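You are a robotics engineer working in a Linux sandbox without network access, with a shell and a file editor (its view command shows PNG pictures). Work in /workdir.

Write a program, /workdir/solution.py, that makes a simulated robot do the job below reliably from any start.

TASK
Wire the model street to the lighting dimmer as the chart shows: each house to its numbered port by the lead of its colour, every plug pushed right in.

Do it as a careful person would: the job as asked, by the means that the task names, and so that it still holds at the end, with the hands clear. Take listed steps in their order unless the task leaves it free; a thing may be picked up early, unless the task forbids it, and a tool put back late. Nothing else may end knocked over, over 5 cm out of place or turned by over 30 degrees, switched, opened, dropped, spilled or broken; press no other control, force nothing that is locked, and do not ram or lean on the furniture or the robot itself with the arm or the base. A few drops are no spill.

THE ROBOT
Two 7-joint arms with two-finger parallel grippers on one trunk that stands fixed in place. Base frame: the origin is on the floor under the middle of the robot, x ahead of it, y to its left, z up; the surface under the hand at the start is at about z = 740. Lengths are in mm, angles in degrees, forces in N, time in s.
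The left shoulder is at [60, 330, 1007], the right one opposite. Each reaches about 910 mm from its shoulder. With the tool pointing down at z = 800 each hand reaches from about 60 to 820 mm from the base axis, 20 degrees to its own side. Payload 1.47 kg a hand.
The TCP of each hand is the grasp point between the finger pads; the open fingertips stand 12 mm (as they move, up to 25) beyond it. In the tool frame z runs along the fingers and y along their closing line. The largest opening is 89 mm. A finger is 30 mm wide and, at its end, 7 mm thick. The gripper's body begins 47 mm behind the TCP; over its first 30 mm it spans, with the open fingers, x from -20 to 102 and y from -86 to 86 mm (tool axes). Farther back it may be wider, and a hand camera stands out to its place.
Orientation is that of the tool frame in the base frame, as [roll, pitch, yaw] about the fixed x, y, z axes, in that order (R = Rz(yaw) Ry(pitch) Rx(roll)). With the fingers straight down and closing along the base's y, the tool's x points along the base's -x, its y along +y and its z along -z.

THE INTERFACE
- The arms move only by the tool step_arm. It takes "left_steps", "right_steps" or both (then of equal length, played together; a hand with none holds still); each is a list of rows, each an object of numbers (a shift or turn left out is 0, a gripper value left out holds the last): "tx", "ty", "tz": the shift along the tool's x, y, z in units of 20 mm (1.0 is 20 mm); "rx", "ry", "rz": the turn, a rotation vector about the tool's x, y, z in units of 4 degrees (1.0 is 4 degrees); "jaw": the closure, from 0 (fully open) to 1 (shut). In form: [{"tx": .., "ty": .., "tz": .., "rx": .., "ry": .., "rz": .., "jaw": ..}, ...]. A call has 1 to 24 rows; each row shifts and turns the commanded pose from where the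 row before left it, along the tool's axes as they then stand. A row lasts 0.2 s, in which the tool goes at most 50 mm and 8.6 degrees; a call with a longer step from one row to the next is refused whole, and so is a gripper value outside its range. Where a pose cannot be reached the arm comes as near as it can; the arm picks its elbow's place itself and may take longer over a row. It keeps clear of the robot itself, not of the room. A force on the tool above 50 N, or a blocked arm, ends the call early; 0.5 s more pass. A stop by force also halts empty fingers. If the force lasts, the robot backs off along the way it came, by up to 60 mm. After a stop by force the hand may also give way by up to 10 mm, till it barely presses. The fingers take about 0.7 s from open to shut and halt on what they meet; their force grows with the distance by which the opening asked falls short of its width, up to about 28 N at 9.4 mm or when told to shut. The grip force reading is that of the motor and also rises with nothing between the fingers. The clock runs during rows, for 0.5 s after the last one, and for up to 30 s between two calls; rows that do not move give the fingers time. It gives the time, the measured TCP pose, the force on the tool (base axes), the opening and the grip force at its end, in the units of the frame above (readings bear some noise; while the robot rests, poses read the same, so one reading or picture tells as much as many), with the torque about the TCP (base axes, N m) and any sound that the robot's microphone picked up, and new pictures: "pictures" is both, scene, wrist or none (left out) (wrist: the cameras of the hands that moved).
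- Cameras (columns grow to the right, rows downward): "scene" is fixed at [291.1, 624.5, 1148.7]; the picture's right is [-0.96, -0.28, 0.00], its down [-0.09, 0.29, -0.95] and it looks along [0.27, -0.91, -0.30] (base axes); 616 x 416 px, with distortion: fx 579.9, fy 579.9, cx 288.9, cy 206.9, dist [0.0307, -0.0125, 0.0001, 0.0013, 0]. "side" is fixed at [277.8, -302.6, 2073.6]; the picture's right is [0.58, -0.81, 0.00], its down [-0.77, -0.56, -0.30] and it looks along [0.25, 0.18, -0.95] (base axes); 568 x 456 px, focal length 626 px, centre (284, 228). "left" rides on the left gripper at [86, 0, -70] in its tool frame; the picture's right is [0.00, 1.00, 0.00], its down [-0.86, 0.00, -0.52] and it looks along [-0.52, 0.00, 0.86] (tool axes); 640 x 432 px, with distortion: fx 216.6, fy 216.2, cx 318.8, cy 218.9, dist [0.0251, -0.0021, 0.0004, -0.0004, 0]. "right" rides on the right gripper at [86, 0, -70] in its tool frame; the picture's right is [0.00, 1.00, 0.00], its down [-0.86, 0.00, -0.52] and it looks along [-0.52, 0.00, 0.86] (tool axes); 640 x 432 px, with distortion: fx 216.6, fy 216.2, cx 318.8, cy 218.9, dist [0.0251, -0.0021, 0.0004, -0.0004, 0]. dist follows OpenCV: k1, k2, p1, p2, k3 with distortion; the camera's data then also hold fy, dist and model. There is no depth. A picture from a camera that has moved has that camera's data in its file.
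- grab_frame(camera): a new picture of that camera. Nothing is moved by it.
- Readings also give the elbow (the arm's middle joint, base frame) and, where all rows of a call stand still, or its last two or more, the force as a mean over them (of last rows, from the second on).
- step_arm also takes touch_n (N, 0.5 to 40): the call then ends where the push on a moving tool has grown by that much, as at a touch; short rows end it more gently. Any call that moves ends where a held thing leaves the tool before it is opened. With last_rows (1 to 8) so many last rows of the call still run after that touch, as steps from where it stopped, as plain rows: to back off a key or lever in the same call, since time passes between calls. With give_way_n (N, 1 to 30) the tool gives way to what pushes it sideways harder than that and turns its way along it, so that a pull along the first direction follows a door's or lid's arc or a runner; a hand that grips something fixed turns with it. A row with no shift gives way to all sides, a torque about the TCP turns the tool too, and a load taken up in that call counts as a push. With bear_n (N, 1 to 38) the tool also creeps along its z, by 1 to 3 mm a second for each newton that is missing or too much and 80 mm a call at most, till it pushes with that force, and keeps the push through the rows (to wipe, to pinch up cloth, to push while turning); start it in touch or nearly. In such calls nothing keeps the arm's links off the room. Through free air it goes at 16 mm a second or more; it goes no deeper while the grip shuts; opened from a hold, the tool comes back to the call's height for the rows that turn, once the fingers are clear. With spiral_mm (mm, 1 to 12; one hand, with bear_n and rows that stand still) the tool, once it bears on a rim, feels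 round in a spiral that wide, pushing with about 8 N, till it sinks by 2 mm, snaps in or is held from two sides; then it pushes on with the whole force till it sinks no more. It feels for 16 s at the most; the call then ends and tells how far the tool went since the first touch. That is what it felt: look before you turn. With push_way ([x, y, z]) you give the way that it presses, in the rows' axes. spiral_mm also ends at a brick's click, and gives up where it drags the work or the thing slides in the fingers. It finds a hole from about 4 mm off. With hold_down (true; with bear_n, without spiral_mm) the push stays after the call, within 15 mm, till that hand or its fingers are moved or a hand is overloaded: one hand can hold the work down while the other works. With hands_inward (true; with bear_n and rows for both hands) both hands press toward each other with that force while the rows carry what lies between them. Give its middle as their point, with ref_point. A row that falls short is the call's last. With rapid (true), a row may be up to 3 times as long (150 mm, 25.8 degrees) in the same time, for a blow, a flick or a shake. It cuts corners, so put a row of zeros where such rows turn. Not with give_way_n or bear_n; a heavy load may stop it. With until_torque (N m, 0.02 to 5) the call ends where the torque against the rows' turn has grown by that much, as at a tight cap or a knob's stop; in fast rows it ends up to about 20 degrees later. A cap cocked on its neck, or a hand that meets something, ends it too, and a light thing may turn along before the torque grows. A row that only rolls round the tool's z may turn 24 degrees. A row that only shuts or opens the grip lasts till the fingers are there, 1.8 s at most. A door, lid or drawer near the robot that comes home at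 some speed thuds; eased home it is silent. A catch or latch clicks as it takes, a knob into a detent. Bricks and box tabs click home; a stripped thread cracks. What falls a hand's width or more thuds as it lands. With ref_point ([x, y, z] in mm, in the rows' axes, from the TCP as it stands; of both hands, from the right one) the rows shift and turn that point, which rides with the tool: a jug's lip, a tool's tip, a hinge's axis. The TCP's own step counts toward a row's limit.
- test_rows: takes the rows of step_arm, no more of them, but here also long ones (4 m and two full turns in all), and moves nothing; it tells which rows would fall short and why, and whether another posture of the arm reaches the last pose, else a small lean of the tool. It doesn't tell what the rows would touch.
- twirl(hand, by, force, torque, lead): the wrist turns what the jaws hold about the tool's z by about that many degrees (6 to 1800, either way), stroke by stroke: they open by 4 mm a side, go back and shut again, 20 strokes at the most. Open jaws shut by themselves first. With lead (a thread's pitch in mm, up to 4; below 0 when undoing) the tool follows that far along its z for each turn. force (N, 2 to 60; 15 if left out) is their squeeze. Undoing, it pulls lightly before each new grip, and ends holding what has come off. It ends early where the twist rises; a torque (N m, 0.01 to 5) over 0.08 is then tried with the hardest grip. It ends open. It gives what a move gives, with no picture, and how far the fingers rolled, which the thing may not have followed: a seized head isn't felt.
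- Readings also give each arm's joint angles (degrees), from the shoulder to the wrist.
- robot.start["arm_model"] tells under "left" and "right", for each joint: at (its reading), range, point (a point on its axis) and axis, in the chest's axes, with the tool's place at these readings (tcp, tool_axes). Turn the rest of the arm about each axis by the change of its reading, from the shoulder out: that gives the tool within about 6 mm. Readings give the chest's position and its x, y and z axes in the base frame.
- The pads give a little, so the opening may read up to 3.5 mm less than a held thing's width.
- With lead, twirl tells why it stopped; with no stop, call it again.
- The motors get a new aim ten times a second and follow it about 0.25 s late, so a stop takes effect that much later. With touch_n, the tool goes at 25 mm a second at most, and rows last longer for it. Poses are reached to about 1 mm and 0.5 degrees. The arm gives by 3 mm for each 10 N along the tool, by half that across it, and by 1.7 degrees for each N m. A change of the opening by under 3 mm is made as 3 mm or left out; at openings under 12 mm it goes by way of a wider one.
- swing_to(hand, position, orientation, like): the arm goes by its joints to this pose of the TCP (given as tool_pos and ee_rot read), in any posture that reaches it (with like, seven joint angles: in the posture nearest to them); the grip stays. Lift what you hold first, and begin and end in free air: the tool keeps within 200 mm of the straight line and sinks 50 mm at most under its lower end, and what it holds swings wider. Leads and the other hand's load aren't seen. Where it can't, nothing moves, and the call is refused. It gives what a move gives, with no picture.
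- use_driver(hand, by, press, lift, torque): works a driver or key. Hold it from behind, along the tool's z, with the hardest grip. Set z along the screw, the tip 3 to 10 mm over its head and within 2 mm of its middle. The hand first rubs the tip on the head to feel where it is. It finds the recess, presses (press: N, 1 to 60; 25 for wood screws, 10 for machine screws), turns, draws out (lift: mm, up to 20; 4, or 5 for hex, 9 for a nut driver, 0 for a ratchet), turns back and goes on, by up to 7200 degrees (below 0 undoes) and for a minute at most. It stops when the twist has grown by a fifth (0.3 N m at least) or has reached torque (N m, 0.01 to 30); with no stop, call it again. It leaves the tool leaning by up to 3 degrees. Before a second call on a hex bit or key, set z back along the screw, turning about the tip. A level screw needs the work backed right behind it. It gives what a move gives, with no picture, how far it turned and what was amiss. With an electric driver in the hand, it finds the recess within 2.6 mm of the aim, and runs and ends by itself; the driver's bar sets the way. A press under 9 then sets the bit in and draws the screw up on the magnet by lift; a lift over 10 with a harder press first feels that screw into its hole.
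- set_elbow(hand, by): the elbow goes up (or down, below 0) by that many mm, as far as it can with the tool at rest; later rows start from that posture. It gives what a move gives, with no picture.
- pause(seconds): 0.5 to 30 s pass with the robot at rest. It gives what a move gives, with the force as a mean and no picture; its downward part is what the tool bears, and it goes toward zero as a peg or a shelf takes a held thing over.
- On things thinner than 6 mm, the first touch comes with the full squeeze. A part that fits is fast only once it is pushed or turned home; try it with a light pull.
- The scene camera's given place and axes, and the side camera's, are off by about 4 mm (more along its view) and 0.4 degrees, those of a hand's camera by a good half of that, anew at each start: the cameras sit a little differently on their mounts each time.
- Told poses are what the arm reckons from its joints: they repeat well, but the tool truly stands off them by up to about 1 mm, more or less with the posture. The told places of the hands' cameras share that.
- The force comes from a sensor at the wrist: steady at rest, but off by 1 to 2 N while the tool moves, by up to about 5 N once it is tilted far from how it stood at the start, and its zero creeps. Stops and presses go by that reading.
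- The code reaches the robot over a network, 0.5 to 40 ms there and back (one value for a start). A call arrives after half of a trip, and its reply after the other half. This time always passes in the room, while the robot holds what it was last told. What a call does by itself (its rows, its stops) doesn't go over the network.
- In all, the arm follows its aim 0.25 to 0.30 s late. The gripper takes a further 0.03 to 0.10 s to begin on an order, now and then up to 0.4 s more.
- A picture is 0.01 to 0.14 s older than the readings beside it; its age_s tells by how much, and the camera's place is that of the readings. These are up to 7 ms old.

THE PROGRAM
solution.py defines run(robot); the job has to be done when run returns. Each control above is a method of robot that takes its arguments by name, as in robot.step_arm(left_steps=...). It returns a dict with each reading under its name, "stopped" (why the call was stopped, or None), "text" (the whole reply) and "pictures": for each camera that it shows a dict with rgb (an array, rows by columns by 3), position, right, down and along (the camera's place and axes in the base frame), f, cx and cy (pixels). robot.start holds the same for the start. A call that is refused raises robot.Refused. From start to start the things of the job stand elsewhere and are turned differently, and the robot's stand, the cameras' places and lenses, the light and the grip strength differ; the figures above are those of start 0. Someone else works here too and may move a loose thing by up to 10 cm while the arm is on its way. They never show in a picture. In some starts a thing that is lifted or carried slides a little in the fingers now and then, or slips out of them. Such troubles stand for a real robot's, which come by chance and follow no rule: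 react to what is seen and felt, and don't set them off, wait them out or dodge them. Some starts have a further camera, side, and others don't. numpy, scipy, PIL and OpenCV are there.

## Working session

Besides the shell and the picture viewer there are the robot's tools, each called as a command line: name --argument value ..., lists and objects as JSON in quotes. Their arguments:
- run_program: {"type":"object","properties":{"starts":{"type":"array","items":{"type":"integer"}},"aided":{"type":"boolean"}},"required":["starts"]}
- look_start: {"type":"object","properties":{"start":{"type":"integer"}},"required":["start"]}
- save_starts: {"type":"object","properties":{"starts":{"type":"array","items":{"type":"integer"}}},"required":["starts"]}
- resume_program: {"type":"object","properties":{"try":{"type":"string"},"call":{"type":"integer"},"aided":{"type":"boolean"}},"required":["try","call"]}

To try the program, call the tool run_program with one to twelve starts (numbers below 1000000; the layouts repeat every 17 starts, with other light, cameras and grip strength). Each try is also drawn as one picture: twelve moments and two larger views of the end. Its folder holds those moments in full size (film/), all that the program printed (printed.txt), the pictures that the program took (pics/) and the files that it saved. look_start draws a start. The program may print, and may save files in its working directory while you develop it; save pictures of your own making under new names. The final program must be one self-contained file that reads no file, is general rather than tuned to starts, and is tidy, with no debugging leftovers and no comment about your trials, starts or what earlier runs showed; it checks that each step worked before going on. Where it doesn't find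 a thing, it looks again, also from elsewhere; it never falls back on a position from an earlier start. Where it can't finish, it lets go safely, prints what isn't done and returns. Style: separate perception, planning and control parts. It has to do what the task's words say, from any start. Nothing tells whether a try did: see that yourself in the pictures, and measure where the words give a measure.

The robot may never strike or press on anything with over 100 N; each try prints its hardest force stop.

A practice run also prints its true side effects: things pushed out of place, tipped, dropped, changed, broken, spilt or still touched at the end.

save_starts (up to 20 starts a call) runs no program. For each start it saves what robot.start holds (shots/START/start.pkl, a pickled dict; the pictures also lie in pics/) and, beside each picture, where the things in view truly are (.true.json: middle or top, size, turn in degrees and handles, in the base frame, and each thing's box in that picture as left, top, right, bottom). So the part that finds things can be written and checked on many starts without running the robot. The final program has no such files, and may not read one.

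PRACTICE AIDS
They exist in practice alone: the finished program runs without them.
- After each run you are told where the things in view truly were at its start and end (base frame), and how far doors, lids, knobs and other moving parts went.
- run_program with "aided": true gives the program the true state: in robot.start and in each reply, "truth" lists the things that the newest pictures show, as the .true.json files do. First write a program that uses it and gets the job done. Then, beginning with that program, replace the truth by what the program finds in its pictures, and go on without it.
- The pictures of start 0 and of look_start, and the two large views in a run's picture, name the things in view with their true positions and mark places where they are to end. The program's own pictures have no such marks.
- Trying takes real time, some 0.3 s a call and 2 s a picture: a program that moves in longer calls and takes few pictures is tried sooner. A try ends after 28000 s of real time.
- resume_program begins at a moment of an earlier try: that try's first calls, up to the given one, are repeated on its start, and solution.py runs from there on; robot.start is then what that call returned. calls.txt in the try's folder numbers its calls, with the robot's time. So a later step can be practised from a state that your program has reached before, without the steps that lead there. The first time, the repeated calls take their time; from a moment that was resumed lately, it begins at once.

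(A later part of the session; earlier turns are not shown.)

```bash
cd /workdir && cat src/c3_grasps.py src/d1_hand.py
```

```text
# ---- Grasps ---------------------------------------------------------------------------

WORK_OPENING = 24.0

# Stations at which a lead can be pinched, and how wide it is there. The first two suit plugging in.
PINCHES = {-8: 12, -13: 12, -21: 12, 3: 12, 15: 12, 29: 3.5, -33: 7, -45: 4, -58: 4, -71: 4, -84: 4, -97: 4}


@dataclass
class Grasp:
    pose: np.ndarray
    opening: float            # on the way down
    width: float              # of what the fingers should find
    cost: float
    firm: bool = False        # good for pushing the plug home; else only for moving it to a better place
    by_touch: bool = True     # go down till the fingertips rest on something
    lifts: bool = True        # holds the plug off the table
    escape: float = 0.0       # how far to slide it along its length first, out from under other cords
    shut_to: float = 0.0      # the opening asked of the fingers as they grip

    @property
    def kind(self):
        return self.width, self.by_touch


def escape_for(station, covered, firm):
    """The slide that frees a plug pinched at this station from the cords over it, and a cost."""
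    ahead, behind = covered[covered > station], covered[covered < station]
    if len(ahead):
        return ahead.min() - PIN_TIP - 10, 0.5 + 2 * (ahead.min() < BODY_BACK)
    return (behind.max() + 40, 1.5) if len(behind) and not firm else (0.0, 0.0)


def side_grasps(end):
    """The lead between the fingers, which lean to keep off a face or stay high to clear cords."""
    covered, reach = end.covered_stations(), (-FINGER_HALF_WIDTH - 2, FINGER_HALF_WIDTH + 2)
    for (station, width), spare in itertools.product(PINCHES.items(), (12, 6)):
        if station < BOOT_END and station - FINGER_HALF_WIDTH < end.last_station:
            continue
        centre, heading, opening = end.point(station), end.heading(station), width + spare
        over = end.cord_length(centre, heading, reach, (0, width / 2 + 1))
        beside = end.cord_length(centre, heading, reach, (width / 2 + 1, opening / 2 + FINGER_THICKNESS + 1))
        on_body = width == 2 * BODY_RADIUS
        for lean, raised in [(lean, 0) for lean in range(-25, 26, 5) if on_body or not lean] + [(0, 4.6)] * on_body:
            tipping = np.radians(abs(lean))
            depth = (centre[2] - TABLE_Z - raised - (width / 2 + FINGER_THICKNESS) * np.sin(tipping)) / np.cos(tipping)
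            pose = backed_off(make_pose(centre, heading, 0, lean), fingertip_depth(width) - depth)
            deep = not raised and (depth > 1.2 or not on_body)
            firm = deep and station in (-8, -13) and over + beside < 4
            escape, cost = escape_for(station, covered, firm)
            cost += over / 1.5 + (2.5 + beside / 20 if raised else beside / 1.5)
            cost += abs(station + 8) / 30 + 0.3 * (spare < 12) + (lean / 15) ** 2
            if abs(lean) <= 10 or spare < 12:
                yield Grasp(pose, opening, width, cost, firm, not raised, deep, escape, width - 3 if raised else 0)


def end_grasps(end):
    """The body pinched lengthwise from above, which gets at a plug that lies right along a face."""
    plug, middle, length = end.plug, (BODY_BACK + BODY_FRONT) / 2, BODY_FRONT - BODY_BACK
    clutter = end.cord_length(plug.point(middle), plug.heading, (-25, 25), (0, 8)) / 3
    for side, askew, pitch, overlap in itertools.product((-90, 90), (0, -8, 8), (0, 12), (9, 5, 2)):
        pose = make_pose(plug.point(middle) + 3.3 * UP, wrap(plug.heading + side + askew), pitch)
        pose = shifted(pose, orientation(pose) @ [FINGER_HALF_WIDTH - overlap, 0, -fingertip_depth(length)])
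        cost = 3 + clutter + (9 - overlap) / 3 + abs(askew) / 5 + pitch / 24
        yield Grasp(pose, length + 7, length, cost, lifts=False, shut_to=length - 4)


def plug_grasps(end):
    return [*side_grasps(end), *end_grasps(end)]


def cord_grasps(view, colour, area, anchors):
    """Pinches of a lead anywhere on its cord, best far from where it is plugged in."""
    z = TABLE_Z + fingertip_depth(2 * CORD_RADIUS)
    return [Grasp(at_height(make_pose(point, heading), z), 20, 2 * CORD_RADIUS,
                  cost + sum(lack(np.linalg.norm(point - anchor.centre), 280, 60) for anchor in anchors))
            for point, heading, cost in cord_stretches(view, colour, area)]


def choose_grasp(grasps, room, tried, heading=None):
    """The best grasp (near a heading) that has room and is unlike those tried in vain; or None."""
    grasps = [grasp for grasp in grasps if heading is None or abs(wrap(grasp.pose[3] - heading)) < 35]
    for grasp in grasps:
        gaps = [np.abs(wrap(other.pose - grasp.pose)).max() for other in tried if other.kind == grasp.kind]
        grasp.cost += 3 * sum(gap < 9 for gap in gaps)
        if not grasp.firm:
            grasp.cost += 6 + 1.5 * max(0, sum(gap < 70 for gap in gaps) - 1)
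    best = None
    for grasp in sorted(grasps, key=lambda grasp: grasp.cost):
        if best is not None and grasp.cost >= best.cost:
            break
        clearance = room.clearance_at([backed_off(grasp.pose, d) for d in (0, 12, 25, 40, 70)], grasp.opening).min()
        grasp.cost += lack(clearance, 9, 4)
        if grasp.escape and room.clearance_at(escaped(grasp.pose, grasp), grasp.width) < 4:
            grasp.escape, grasp.cost = 0.0, grasp.cost + 3
        if clearance > 2.5 and (best is None or grasp.cost < best.cost):
            best = grasp
    return best


def escaped(pose, grasp):
    return shifted(pose, grasp.escape * direction(grasp.pose[3]))


def viewpoint_above(grasp, room):
    """A pose that has the camera as low and as nearly straight over a grasp as there is room for."""
    tips, heading = backed_off(grasp.pose, -fingertip_depth(grasp.width))[:3], grasp.pose[3]
    offers = np.array(list(itertools.product((66, 44, 22, 0, -30), (70, 95, 125, 155))))
    poses = [make_pose(tips + ahead * direction(heading) + (up + 25) * UP, heading) for ahead, up in offers]
    return poses[np.argmin(lack(room.clearance_at(poses, WORK_OPENING), 14, 3) + offers @ [-1 / 30, 1 / 60])]


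def shift_to_free_spot(end, plug, room, anchor, dragged=False, trailing=False):
    """The shift that brings a plug clear of cords, faces and other plugs, within reach of its anchor.

    A dragged plug should meet nothing on the way, and one that trails on its cord cannot be pushed.
    """
    shifts = table_grid((-132, -132), (133, 133), 0, 6).reshape(-1, 3)
    spots, (low, high) = plug.centre * [1, 1, 0] + LYING_Z * UP + shifts, room.area

    def clutter(centres, along, across):
        patch = strip(0, plug.heading, np.arange(*along, 2.0), np.arange(-across, across + 1, 2.0)).reshape(-1, 3)
        return end.view.sample(end.clutter, centres[:, None] + patch, outside=0.1).sum(1)

    def crowding(centres, wanted):
        cost = 0
        for other in room.plugs:
            gaps = np.linalg.norm((centres[:, None] - other.point([-15, 0, 12, 25]))[..., :2], axis=2).min(1)
            cost = cost + lack(gaps, wanted + 0.6 * (other.centre[2] - LYING_Z), 6)
        return cost

    distance, standoff = np.linalg.norm(shifts, axis=1), room.standoff(spots)
    cost = distance / 40 + lack(distance, 15, 8) + crowding(spots, 36)
    cost += clutter(spots, (-30, 28), 20) / 5 + clutter(spots, (-38, 36), 28) / 40
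    cost += lack(standoff, 70, 25) + lack(standoff, 36, 3) + lack(-standoff, -200, 10)
    cost += lack(spots[:, 1], low[1] + 150, 15) + lack(-spots[:, 1], 110 - high[1], 15)
    if anchor is not None:
        cost += lack(-np.linalg.norm(spots - anchor, axis=1), -330, 15)
    if dragged:
        way = [spots - part * shifts for part in (0.2, 0.4, 0.6, 0.8)]
        cost += distance / 60 + sum(clutter(centres, (-24, 24), 10) / 15 + crowding(centres, 20) for centres in way)
    if trailing:
        cost += lack(-shifts @ plug.axis, -10, 10)
    return shifts[cost.argmin()]


# ---- Carrying and plugging in ---------------------------------------------------------

# A hold is where the plug's middle lies in the tool frame, as x and z.
USUAL_HOLD = np.array([-8.0, 19.5])
SHOULDER_HOLD = np.array([BODY_BACK - FINGER_HALF_WIDTH, 18.0])
PIN_LENGTH = PIN_TIP - BODY_FRONT


def pin_in_tool(hold):
    return np.array([hold[0] - PIN_TIP, 0, hold[1]])


def plugging_pose(socket, hold, lean, depth):
    """The pose that puts the held plug straight before a socket, its tip so deep in it."""
    pose = make_pose(socket.centre + depth * socket.inward, socket.heading, 0, lean)
    return shifted(pose, -orientation(pose) @ pin_in_tool(hold))


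def clear_of_faces(pose, room):
    return shifted(pose, min(0, room.standoff(pose[:3]) - 65) * room.inward)


def lifting_poses(grasp_pose, room):
    """Up from a grasp, to upright at the height for carrying and clear of the faces."""
    lifted = backed_off(grasp_pose, 40)
    return [lifted, at_height(clear_of_faces(make_pose(lifted[:3], lifted[3]), room), CARRY_Z)]


def rising_poses(pose, room):
    """Up from the work with empty fingers, without turning."""
    lifted, clear = lifting_poses(pose, room)
    return [lifted, make_pose([*clear[:2], RISEN_Z], *pose[3:])]


def staging_pose(socket, lean, heading):
    """Where a carried plug arrives before its socket; heading tells which way round it turned."""
    pose = at_height(plugging_pose(socket, USUAL_HOLD, lean, -70), CARRY_Z - 12)
    pose[3] = heading + wrap(pose[3] - heading)
    return pose


def sliding_poses(pose, grasp, shift):
    """A short way for what the fingers pinch: out from under other cords first, then over them if it may lift."""
    start = escaped(shifted(pose, 1.3 * UP), grasp)
    hop = 16 * grasp.lifts * UP
    return [start, shifted(start, hop), shifted(start, hop + shift), shifted(start, shift + hop / 4)]


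def drawing_poses(pose, room):
    """High up with a pinched cord, so that its loose end comes out from wherever it is, and over the open table."""
    top = at_height(pose, RISEN_Z - 10)
    return [top, shifted(top, min(0, room.standoff(top[:3]) - 200) * room.inward)]


def sliding_plan(grasp, shift, room):
    poses = sliding_poses(grasp.pose, grasp, shift)
    return Plan([grasp.pose, *poses, *rising_poses(poses[-1], room)])


def plugging_plans(grasp, socket, room):
    """Each way of bringing a grasped plug to a socket.

    Plugs that still lie close under the socket would be harder to get at afterwards, which counts against it.
    """
    in_the_way = sum(lack(np.linalg.norm((plug.centre - socket.centre + 20 * socket.inward)[:2]), 110, 45)
                     for plug in room.plugs if plug.centre[2] <= LYING_Z)
    short, lifted = wrap(socket.heading - grasp.pose[3]), lifting_poses(escaped(grasp.pose, grasp), room)[1]
    for lean, turn in itertools.product((0, 10, -10, -20), (short, short - np.copysign(360, short))):
        stage = staging_pose(socket, lean, grasp.pose[3] + turn)
        home = make_pose(plugging_pose(socket, USUAL_HOLD, lean, PIN_LENGTH + 10)[:3], *stage[3:])
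        cost = in_the_way + np.linalg.norm((stage - grasp.pose)[:3]) / 200 + (turn / 180) ** 2 + abs(lean) / 15
        yield Plan([grasp.pose, lifted, stage, home, *rising_poses(home, room)], cost, socket, lean, turn)


# ======================================================================================
# Control
# ======================================================================================

def make_row(shift, turn=(0, 0, 0)):
    """A row for step_arm from a shift and a rotation vector in the tool frame."""
    return dict(zip(("tx", "ty", "tz", "rx", "ry", "rz"), map(float, [*np.divide(shift, 20), *np.divide(turn, 4)])))


def closure(opening):
    return float(np.clip(1 - opening / FULL_OPENING, 0, 1))


class Hand:
    """One arm with its gripper and camera."""

    def __init__(self, robot, side):
        self.robot, self.side, self.state = robot, side, robot.start
        self.wall = -np.inf  # the y that the arm has to stay left of
        self.arm = Arm(robot.start, side)
        self.mount, self.white = CAMERA_MOUNT, np.ones(3)
        self.heard = ""

    def reading(self, name):
        return np.array(self.state[f"{self.side}_{name}"], float)

    @property
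    def axes(self):
        return Rotation.from_euler("xyz", self.reading("ee_rot"), degrees=True).as_matrix()

    @property
    def pose(self):
        return pose_from_axes(self.reading("tool_pos"), self.axes)

    @property
    def joints(self):
        return self.reading("joint angles")

    @property
    def opening(self):
        return float(self.reading("opening"))

    def run_rows(self, rows, **options):
        """Play the rows; tells whether they were stopped early."""
        for first in range(0, len(rows), 24):
            self.state = self.robot.step_arm(**{f"{self.side}_steps": rows[first:first + 24]}, **options)
            self.heard += str(self.state.get("heard", ""))
            if self.state["stopped"]:
                return True
        return False

    def path(self, waypoints, stride, turn=7.5):
        """Poses from where the hand is through the waypoints."""
        start = self.pose
        start[3] = waypoints[0][3] + wrap(start[3] - waypoints[0][3])
        return densify([start, *waypoints], stride, turn)

    def strain_on(self, waypoints):
        """The arm's worst strain on a straight way through the poses."""
        track, miss = self.arm.follow(self.joints[None], self.path(waypoints, 45, 20)[None])
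        return self.arm.worst_strain(track[0], self.wall) + min(miss[0] / 4, 15) ** 2

    def move(self, *waypoints, **manner):
        """Go through the poses, if the arm has room for that; tells whether the move was stopped early."""
        if self.strain_on(waypoints) >= Arm.UNSAFE:
            raise Trouble("the arm has no room for this move")
        return self.go_through(waypoints, **manner)

    def go_through(self, waypoints, stride=45.0, opening=None, settle=1, **options):
        poses = self.path(waypoints, stride)
        axes = orientation(poses[:-1])
        shifts = np.einsum("nij,ni->nj", axes, np.diff(poses[:, :3], axis=0))
        turns = Rotation.from_matrix(axes.transpose(0, 2, 1) @ orientation(poses[1:])).as_rotvec(degrees=True)
        rows = [make_row(shift, turn) for shift, turn in zip(shifts, turns)]
        if opening is not None:
            rows[0]["jaw"] = closure(opening)
        return self.run_rows(rows + [{}] * settle, **options)

    def set_opening(self, opening):
        self.run_rows([{"jaw": closure(opening)}])

    def swing(self, goal, track):
        """Go to a pose by the joints, along a track of postures; tells whether the robot found a way."""
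        stops = np.array(self.arm.stops_on(track))
        for pose, joints in zip([*self.arm.poses(stops)[:-1], goal], stops):
            angles = Rotation.from_matrix(orientation(pose)).as_euler("xyz", degrees=True)
            try:
                self.state = self.robot.swing_to(hand=self.side, position=pose[:3].tolist(),
                                                 orientation=angles.tolist(), like=joints.tolist())
            except self.robot.Refused:
                return False
            if self.state["stopped"]:
                break
        return True

    def picture(self):
        """A new picture, with the TCP, the tool's axes and the opening at which it is taken."""
        image = self.robot.grab_frame(camera=self.side)["pictures"][self.side]
        return image, self.reading("tool_pos"), self.axes, self.opening

    def view(self, picture):
        return View(*picture, self.mount, self.white)

    def look(self):
        return self.view(self.picture())
```

```bash
cd /workdir && cat src/d2_moves.py src/e1_job.py
```

```text
def set_out(hand, room, plans):
    """Go through free air to the first pose of some plans, in a posture that suits one of them. Gives the cost."""
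    goal, refused = plans[0].route[0], []
    while len(refused) < 10:
        start = hand.pose
        ways = [way for way in plan_ways(hand.arm, room, hand.joints, start, plans) if way.number not in refused]
        if not ways:
            break
        if ways[0].swing is None:
            start[3] = goal[3] - ways[0].turn
            hand.move(*np.linspace(start, goal, 4)[1:])
        elif not hand.swing(goal, ways[0].swing):
            refused.append(ways[0].number)
            continue
        if hand.state["stopped"] or np.linalg.norm((hand.pose - goal)[:3]) > 15:
            raise Trouble("the arm did not get to where it should")
        return ways[0].cost
    raise Trouble("the arm found no way")


def travel(hand, room, *route, later=()):
    """Go through free air along a route of poses, in a posture that suits all of it and the later poses."""
    set_out(hand, room, [Plan([*route, *later])])
    if len(route) > 1 and hand.move(*route[1:]):
        raise Trouble("the arm met something on its way")


def rise(hand, room):
    """Draw back along the fingers and go up to the height for travelling, minding any pull on them."""
    def go_up(*first):
        """Straight up, unless turning or going aside on the way is much easier on the arm."""
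        top = rising_poses(hand.pose, room)[1]
        changes = np.array([(0, aside, 0, turn, 0, 0) for aside in (0, 70) for turn in (0, 30, -30, 60, -60)])
        costs = [hand.strain_on([*first, top + change]) + 3 * change.any() + np.abs(change).sum() / 30 for change in changes]
        return not hand.go_through([*first, top + changes[np.argmin(costs)]], stride=20, touch_n=6, settle=0)

    if hand.pose[2] > RISEN_Z - 5 or go_up(*[backed_off(hand.pose, 40)] * int(hand.pose[2] < CARRY_Z)):
        return
    for twist in (0, 120, -120, -120, 120, 120):
        # A cord hangs on a finger: go the way it pulls till it is slack, and unwind it.
        pull = unit(hand.reading("wrist_force") * [1, 1, 0] + 1e-6)
        slack = make_pose(hand.pose[:3] + 35 * pull, hand.pose[3])
        slack = at_height(clear_of_faces(slack, room), max(slack[2] - 50, CARRY_Z - 20))
        unwinding = [slack, slack + [0, 0, 0, twist, 0, 0]]
        if hand.strain_on(unwinding) < Arm.UNSAFE:
            hand.move(*unwinding, touch_n=10, opening=WORK_OPENING)
            if go_up():
                return
    raise Stuck("a cord is caught on the fingers")


def grip(hand, grasp):
    """From above a grasp, feel down to it and shut the fingers. Tells whether they got all the way down."""
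    above = backed_off(grasp.pose, (hand.pose - grasp.pose)[2] / -orientation(grasp.pose)[2, 2])
    if hand.move(above, backed_off(grasp.pose, 40), backed_off(grasp.pose, 16), stride=25, opening=grasp.opening):
        raise Trouble("the fingers met something above the plug")
    hand.move(backed_off(grasp.pose, -3 * grasp.by_touch), stride=2, touch_n=3)
    shortfall = (grasp.pose - hand.pose)[:3] @ hand.axes[:, 2]
    if shortfall > (6 if grasp.by_touch and grasp.width > 2 * CORD_RADIUS else 3):
        raise Trouble("the fingers landed on something")
    sinking = (grasp.opening - grasp.width) / 2 * np.tan(np.radians(abs(grasp.pose[5])))  # the lower tip rises as it shuts
    hand.run_rows([{"tz": sinking / 20}, {"jaw": closure(grasp.shut_to)}, {}])
    if not max(1, grasp.width - 7) < hand.opening < grasp.width + 3:
        raise Trouble("the fingers do not hold what they should")
    return shortfall < 2.5


def holds_plug(hand):
    """Whether the fingers are shut on a plug's body and nothing else."""
    return abs(hand.opening - 2 * BODY_RADIUS + 0.5) < 1.8


def carry(hand, *waypoints):
    """Move a held plug, stopping as soon as its cord pulls."""
    stopped = hand.move(*waypoints, stride=20, touch_n=8)
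    if stopped:
        hand.run_rows([{}] * 3)
    if not holds_plug(hand):
        raise Trouble("the plug has slipped from the fingers")
    if stopped:
        raise Trouble("the cord has caught on something")


def slide(hand, grasp, shift):
    hand.move(*sliding_poses(hand.pose, grasp, shift), stride=8, touch_n=8)


def draw_out(hand, room):
    """Pull a lead out by its pinched cord, as far as it comes freely, and lower it again."""
    hand.move(*drawing_poses(hand.pose, room), stride=20, touch_n=6)
    hand.move(at_height(hand.pose, TABLE_Z + 50), stride=20, touch_n=10)


def lay_down(hand, shift):
    """Lower the held plug to the table, this far from where it is, and stop as it touches."""
    down = at_height(make_pose(hand.pose[:3] + shift, hand.pose[3]), TABLE_Z + fingertip_depth(hand.opening) - 3)
    if not hand.move(at_height(down, max(hand.pose[2], down[2] + 25)), at_height(down, down[2] + 18), stride=20, touch_n=10):
        hand.move(down, stride=2.5, touch_n=3)


class Plugging:
    """One plug being pushed into one socket, by feel. Begin it with the hand touching nothing."""

    def __init__(self, hand, socket, hold, lean):
        self.hand, self.socket, self.hold, self.lean = hand, socket, hold, lean
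        self.rest_force = hand.reading("wrist_force")
        self.veer = 0.35 * UP  # shift across for each mm pushed that makes up for the way the arm bends
        hand.heard = ""

    def pose(self, depth):
        return plugging_pose(self.socket, self.hold, self.lean, depth)

    @property
    def tip(self):
        return self.hand.pose[:3] + self.hand.axes @ pin_in_tool(self.hold)

    @property
    def depth(self):
        return (self.tip - self.socket.centre) @ self.socket.inward

    @property
    def force(self):
        return self.hand.reading("wrist_force") - self.rest_force

    @property
    def push(self):
        return -self.force @ self.socket.inward

    @property
    def snapped(self):
        return "snap" in self.hand.heard

    def find_hole(self):
        """Bring the pin into the socket's mouth, feeling round for it if it meets the rim."""
        self.hand.move(self.pose(-6), self.pose(10), stride=3, touch_n=5)
        for reach in (3, 6):
            if self.depth < 4:
                way = (self.socket.inward @ self.hand.axes).tolist()
                self.hand.run_rows([{}] * 3, bear_n=8, spiral_mm=reach, push_way=way)
        if self.depth < 4:
            raise Trouble("the pin did not find the hole")

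    def step(self, wanted_push):
        """One step toward a push, giving way to side forces and keeping the plug straight."""
        hand, socket = self.hand, self.socket
        advance = np.clip(0.4 * (wanted_push - self.push), -6, 2.5)
        giving = np.clip(0.15 * self.force @ socket.left, -1, 1) * socket.left + np.clip(0.2 * self.force[2], -1.5, 1.5) * UP
        self.veer = np.clip(self.veer + 0.06 * max(advance, 0) * giving, -0.6, 0.6)
        shift = advance * (socket.inward + self.veer) + giving
        turn = 0.7 * Rotation.from_matrix(hand.axes.T @ orientation(self.pose(0))).as_rotvec(degrees=True)
        hand.run_rows([make_row(shift @ hand.axes, np.clip(turn, -2, 2))], ref_point=pin_in_tool(self.hold).tolist())

    def press(self, most):
        """Push till the plug snaps in, slides in the fingers or takes the most force; then ease off.

        After the snap it is pushed on firmly against its stop. Tells whether it is home.
        """
        for _ in range(12):
            if self.snapped or self.push > most or self.depth > PIN_LENGTH + 2.5:
                break
            self.step(most + 4)
        bottomed = self.hold is SHOULDER_HOLD and self.push > 25 and abs(self.depth - PIN_LENGTH) < 2.7
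        firm, stop = np.clip(self.push + 9, 22, most), self.depth + 3.5
        for _ in range(6):
            if self.snapped and self.push < firm and self.depth < stop:
                self.step(firm + 5)
        for _ in range(6):
            if self.push > 3:
                self.step(0)
        return self.snapped or bottomed

    def press_on_shoulder(self):
        """Push a plug that is part way in by the back of its body, where it cannot slide."""
        self.hand.set_opening(20)
        self.hold = SHOULDER_HOLD
        if self.hand.move(self.pose(3), stride=5, touch_n=6):
            return False
        self.hand.set_opening(2 * BOOT_RADII[1] + 1.5)
        self.hand.move(self.pose(PIN_LENGTH + 4), stride=2, touch_n=5)
        return self.press(38)


# ======================================================================================
# The job
# ======================================================================================

MOST_ROUNDS, MOST_CHECKS = 45, 10
STUDY_PLACES = ((535, -160, 0), (490, -60, 12), (500, -260, -12), (470, -160, 24), (560, -110, -6), (440, -210, 6))
INSPECTION_SHIFTS = ((12, 0), (4, 22), (4, -22))
SURVEY_SHIFTS = ((0, 0), (-50, 0), (0, 130), (0, -110), (60, 0))


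@dataclass
class Connection:
    colour: str
    socket: Socket
    name: str
    filled: bool = False  # a plug is in the socket,
    home: bool = False    # and pushed right in,
    firmed: bool = False  # which a second push has borne out


@dataclass
class Choice:
    """A plug to deal with, as a survey shows it, and the room with the other plugs in it."""
    end: LeadEnd
    room: Room
    grasp: Grasp


class Job:
    def __init__(self, robot):
        self.robot = robot
        self.hand = Hand(robot, "right")
        shoulder = self.hand.arm.points[0]
        self.hand.wall = min(shoulder[1] - 160, self.hand.pose[1] - 80)  # a cautious guess till the sockets are found
        self.room = Room(self.hand.wall)
        self.connections = []
        self.loose = []  # the plugs on the table, as last seen
        self.tried = []  # grasps that did not get a plug in
        self.checks = 0  # how often the sockets have been inspected
        self.aim_errors = []  # where seated plugs were felt to be, from where their sockets were seen

    def empty(self, colour=None):
        return [c for c in self.connections if not c.filled and colour in (None, c.colour)]

    def seated_plugs(self, colour=None):
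        return [c.socket.plug(c.colour) for c in self.connections if c.filled and colour in (None, c.colour)]

    def look_from(self, pose):
        travel(self.hand, self.room, pose)
        return self.hand.look()

    # ---- Before the wiring ----

    def park_other_hand(self):
        other = Hand(self.robot, "left")
        other.state = self.hand.state
        try:
            travel(other, Room(other.wall), make_pose([270, 330, 1220], 35))
        finally:
            self.hand.state = other.state

    def find_sockets(self, place, pictures):
        """Add two pictures of the table from above a place, and find both rows of sockets in them all."""
        hand = self.hand
        for pose in (make_pose([*place, TABLE_Z + 220], 0, 12), make_pose([*place, TABLE_Z + 170], 0, 28)):
            travel(hand, self.room, pose)
            pictures.append(hand.picture())
        hand.mount, hand.white = calibrate_mount([hand.view(picture) for picture in pictures]), np.ones(3)
        views = [hand.view(picture) for picture in pictures]
        rows = find_socket_rows(views)
        if not rows:
            raise Trouble("the sockets were not found")
        hand.wall = rows[-1][-1].centre[1] - 150
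        self.room = Room(hand.wall, rows)
        hand.white = table_white(views[0], self.room.sockets)

    def read_wiring(self, aside, pictures):
        """Read the labels from close by and the chart from above, and note which plug goes where."""
        hand = self.hand
        for row in self.room.rows:
            close = make_pose(middle_of(row) + aside * row[0].left - 56 * row[0].inward + 80 * UP, row[0].heading, 28)
            above = at_height(close, TRAVEL_Z)
            travel(hand, self.room, above, close, later=[above])
            pictures.append(hand.picture())
            hand.move(above, settle=0)
        views = [hand.view(picture) for picture in pictures]
        self.room = Room(hand.wall, [refine_row(row, views) for row in self.room.rows])
        texts = read_chart(self.look_from(make_pose(self.room.middle + [10, 4 * aside, 275 - 2 * aside], 0, 42)))
        wiring = texts and find_wiring(texts, self.room.rows, views)
        if not wiring:
            raise Trouble("the chart could not be read")
        self.connections = [Connection(colour, socket, f"the {colour} lead's plug in its {place}")
                            for colour, ends in wiring.items() for socket, place in zip(ends, ("house", "port"))]

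    def prepare(self):
        """Make room, find the sockets and read the chart, from new places till all is clear."""
        pictures = []
        for *place, aside in STUDY_PLACES:
            try:
                self.park_other_hand()
                self.find_sockets(place, pictures)
                self.read_wiring(aside, pictures)
                return
            except (Trouble, self.robot.Refused) as trouble:
                print(f"Trying again: {trouble}.")
        raise Stuck("the wiring could not be made out")

    # ---- Choosing a plug ----

    def survey(self, turn):
        """A view of the table, from another place at each turn."""
        ahead, aside = SURVEY_SHIFTS[turn % len(SURVEY_SHIFTS)]
        return self.look_from(at_height(make_pose(self.room.middle + [ahead - 128, aside, 0]), TRAVEL_Z + 5))

    def choose_plug(self, view):
        """The plug to take next: those near the faces before cords cover them, and one lead after the other.

        A very awkward grasp is taken only after pulling the plug out by its cord has been tried.
        """
        self.loose = [plug for colour in LEAD_COLOURS if self.empty(colour) for plug in
                      find_lying(view, colour, self.room.area, self.seated_plugs(colour), len(self.empty(colour)), self.loose)]
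        best, least = None, np.inf
        for plug in sorted(self.loose, key=lambda plug: self.room.standoff(plug.centre)):
            setbacks = sum(np.linalg.norm((grasp.pose[:3] - plug.centre)[:2]) < 20 for grasp in self.tried)
            cost = min(self.room.standoff(plug.centre), 120) / 8 + 5 * len(self.empty(plug.colour))
            cost += 2 * setbacks + min(4, lack(plug.quality, 0.8, 0.15))
            if cost < least and setbacks < 5:
                end = LeadEnd(view, plug)
                room = self.room.with_plugs(self.seated_plugs() + [other for other in self.loose if other is not plug])
                grasp = choose_grasp(plug_grasps(end), room, self.tried)
                if grasp and grasp.cost < 17 + 5 * self.checks and cost + 0.4 * grasp.cost < least:
                    best, least = Choice(end, room, grasp), cost + 0.4 * grasp.cost
        return best

    def find_plug(self, first):
        """Survey the table from one place after the other till there is a plug to take."""
        for turn in range(first, first + len(SURVEY_SHIFTS)):
            choice = self.choose_plug(self.survey(turn))
            if choice:
                return choice
        return None

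    def free_lead(self, colour, turn):
        """Bring out a plug that can't be seen or got at, by its cord."""
        hand, anchors, room = self.hand, self.seated_plugs(colour), self.room.with_plugs(self.seated_plugs())
        grasp = choose_grasp(cord_grasps(self.survey(turn), colour, room.area, anchors), room, self.tried)
        if grasp:
            self.go_above(grasp, [Plan([grasp.pose, *drawing_poses(grasp.pose, room)])], room)
            grasp = choose_grasp(cord_grasps(hand.look(), colour, around(grasp.pose, 25), anchors), room, self.tried, grasp.pose[3])
        if not grasp:
            raise Trouble(f"the {colour} cord lies free nowhere")
        self.tried.append(grasp)
        grip(hand, grasp)
        draw_out(hand, room)

    # ---- One plug ----

    def free_spot(self, choice, plug, **manner):
        anchors = [seated.centre for seated in self.seated_plugs(plug.colour)]
        return shift_to_free_spot(choice.end, plug, choice.room, anchors[0] if anchors else None, **manner)

    def sliding_shift(self, choice, plug, grasp):
        freed = Plug(plug.colour, escaped(make_pose(plug.centre), grasp)[:3], plug.heading)
        return self.free_spot(choice, freed, dragged=not grasp.lifts, trailing=grasp.width == 2 * CORD_RADIUS)

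    def plans(self, choice, plug, grasp):
        if grasp.firm:
            return [plan for c in self.empty(plug.colour) for plan in plugging_plans(grasp, c.socket, choice.room)]
        return [sliding_plan(grasp, self.sliding_shift(choice, plug, grasp), choice.room)]

    def go_above(self, grasp, plans, room):
        """Go to see a grasp from close by, in a posture that suits the easiest of the plans. Gives its cost."""
        viewpoint = viewpoint_above(grasp, room)
        lead_in = [at_height(viewpoint, TRAVEL_Z), viewpoint]
        cost = set_out(self.hand, self.room, [Plan(lead_in + plan.route, plan.cost) for plan in plans])
        if self.hand.move(viewpoint, settle=2):
            raise Trouble("the arm met something on its way")
        return cost

    def look_closely(self, plug):
        """The plug as it lies now, seen from above its grasp."""
        view = self.hand.look()
        found = find_lying(view, plug.colour, around(plug.centre, 20), self.seated_plugs(plug.colour), 2, [plug])
        if not found:
            raise Trouble(f"the {plug.colour} plug is no longer where it was")
        return LeadEnd(view, min(found, key=lambda other: np.linalg.norm(other.point(10) - plug.point(10))))

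    def approach(self, choice):
        """Go to the chosen plug and settle on a grasp from close by. Gives the plug, the grasp and a plan.

        If that grasp needs the hand turned or the arm in another posture, go at it a second time.
        """
        hand, plug, grasp = self.hand, choice.end.plug, choice.grasp
        plans = self.plans(choice, plug, grasp)
        for again in (False, True):
            expected, heading = self.go_above(grasp, plans, choice.room), grasp.pose[3]
            end = self.look_closely(plug)
            plug, grasp = end.plug, choose_grasp(plug_grasps(end), choice.room, self.tried, heading if again else None)
            if grasp is None:
                raise Trouble(f"there is no room to grasp the {plug.colour} plug")
            plans = self.plans(choice, plug, grasp)
            costs = [hand.strain_on(plan.route) + plan.cost for plan in plans]
            if abs(wrap(grasp.pose[3] - heading)) < 35 and min(costs) < (Arm.UNSAFE if again else expected + 6):
                return plug, grasp, plans[np.argmin(costs)]
            rise(hand, self.room)
        raise Trouble(f"the arm has no room to move the {plug.colour} plug")

    def felt_socket(self, connection):
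        error = np.clip(np.median(self.aim_errors, 0), -3, 3) if self.aim_errors else 0
        return Socket(connection.socket.centre + error, connection.socket.heading)

    def plug_in(self, plan, hold):
        """Carry the lifted plug to its socket and push it home."""
        connection = next(c for c in self.connections if c.socket is plan.socket)
        hand, socket, lean = self.hand, self.felt_socket(connection), plan.lean
        stage = staging_pose(socket, lean, hand.pose[3] + plan.turn)
        carry(hand, hand.pose, stage, make_pose(plugging_pose(socket, hold, lean, -20)[:3], *stage[3:]))
        plugging = Plugging(hand, socket, hold, lean)
        try:
            plugging.find_hole()
        except Trouble:
            hand.move(shifted(hand.pose, -45 * socket.inward), stride=5, touch_n=8)
            raise
        connection.filled = True
        connection.home = plugging.press(30)
        if connection.home:
            self.aim_errors.append(plugging.tip - PIN_LENGTH * socket.inward - connection.socket.centre)
        else:
            connection.home = plugging.press_on_shoulder()

    def take_and_plug_in(self, choice, plug, grasp, plan):
        """With the plug gripped firmly: plug it in, or else lay it down again."""
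        hand = self.hand
        x, _, z = (plug.centre - hand.pose[:3]) @ hand.axes
        try:
            freed = escaped(shifted(hand.pose, UP), grasp)
            carry(hand, freed, *lifting_poses(freed, self.room))
            self.plug_in(plan, np.array([x, z]))
        except Trouble:
            if holds_plug(hand):
                held = Plug(plug.colour, hand.pose[:3] + hand.axes @ [x, 0, z], hand.pose[3])
                lay_down(hand, self.free_spot(choice, held))
            raise

    def handle(self, choice):
        """Plug one plug in, or else leave it where it is easier to take."""
        hand, grasp, wanted = self.hand, choice.grasp, len(self.empty())
        try:
            plug, grasp, plan = self.approach(choice)
            if grip(hand, grasp) and grasp.firm and holds_plug(hand):
                self.take_and_plug_in(choice, plug, grasp, plan)
            else:
                slide(hand, grasp, self.sliding_shift(choice, plug, grasp))
        finally:
            if len(self.empty()) == wanted:
                self.tried.append(grasp)
            hand.set_opening(max(grasp.opening, 18))

    # ---- The whole ----

    def inspect(self):
        """Look down on both rows and note which sockets have their plugs, and which of these are home."""
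        ahead, aside = INSPECTION_SHIFTS[self.checks % len(INSPECTION_SHIFTS)]
        self.checks += 1
        for row in self.room.rows:
            above = middle_of(row) + ahead * row[0].inward + aside * row[0].left + 135 * UP
            view = self.look_from(make_pose(above, row[0].heading - 15))
            fits = [(c, *fit_seated(view, c.colour, c.socket)) for c in self.connections if any(c.socket is s for s in row)]
            usual_gap = np.clip(np.median([gap * connection.home for connection, _, gap in fits]), -2.5, 2.5)
            for connection, plug, gap in fits:
                connection.filled = plug.quality > 0.45 and gap < PIN_LENGTH
                connection.home &= connection.filled and (gap < usual_gap + 2.2 or connection.firmed)

    def push_home(self, connection):
        """Push a plug that is only part way into its socket."""
        socket = self.felt_socket(connection)
        behind = plugging_pose(socket, SHOULDER_HOLD, 0, -2)
        self.hand.set_opening(WORK_OPENING)
        travel(self.hand, self.room, at_height(behind, TRAVEL_Z), at_height(behind, CARRY_Z + 10),
               later=[behind, *rising_poses(behind, self.room)])
        if self.hand.move(behind, stride=4, touch_n=5):
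            raise Trouble("the fingers landed on something")
        connection.home = connection.firmed = Plugging(self.hand, socket, SHOULDER_HOLD, 0).press_on_shoulder()

    def set_right(self, lacking, turn):
        """Push home a plug that is part way in, or else go after one that is lacking and was not found."""
        part_way = [c for c in self.connections if c.filled and not c.home]
        try:
            if part_way:
                self.push_home(part_way[turn % len(part_way)])
            elif lacking:
                self.free_lead(lacking[turn % len(lacking)].colour, turn)
        finally:
            self.hand.set_opening(WORK_OPENING)

    def wire(self):
        """Deal with one plug after the other till a look at the sockets shows all of them home."""
        self.hand.set_opening(WORK_OPENING)
        setbacks = 0
        for _ in range(MOST_ROUNDS):
            try:
                choice = self.find_plug(setbacks // 2) if self.empty() else None
                if choice:
                    self.handle(choice)
                    setbacks = 0
                else:
                    lacking = self.empty()
                    self.inspect()
                    if all(c.home for c in self.connections) or self.checks > MOST_CHECKS:
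                        return
                    self.set_right([c for c in lacking if not c.filled], self.checks - 1)
            except (Trouble, self.robot.Refused) as trouble:
                print(f"Trying again: {trouble}.")
                setbacks += 1
            rise(self.hand, self.room)

    def withdraw(self):
        travel(self.hand, self.room, make_pose(self.room.middle + [-130, 0, 200]))


def run(robot):
    job = Job(robot)
    try:
        job.prepare()
        job.wire()
        job.withdraw()
    except (Trouble, Stuck, robot.Refused) as trouble:
        print(f"Giving up: {trouble}.")
        job.hand.set_opening(max(job.hand.opening, WORK_OPENING))
    if not job.connections:
        print("Not done: none of the wiring.")
    for connection in job.connections:
        if not connection.home:
            print(f"Not done: {connection.name}.")
```

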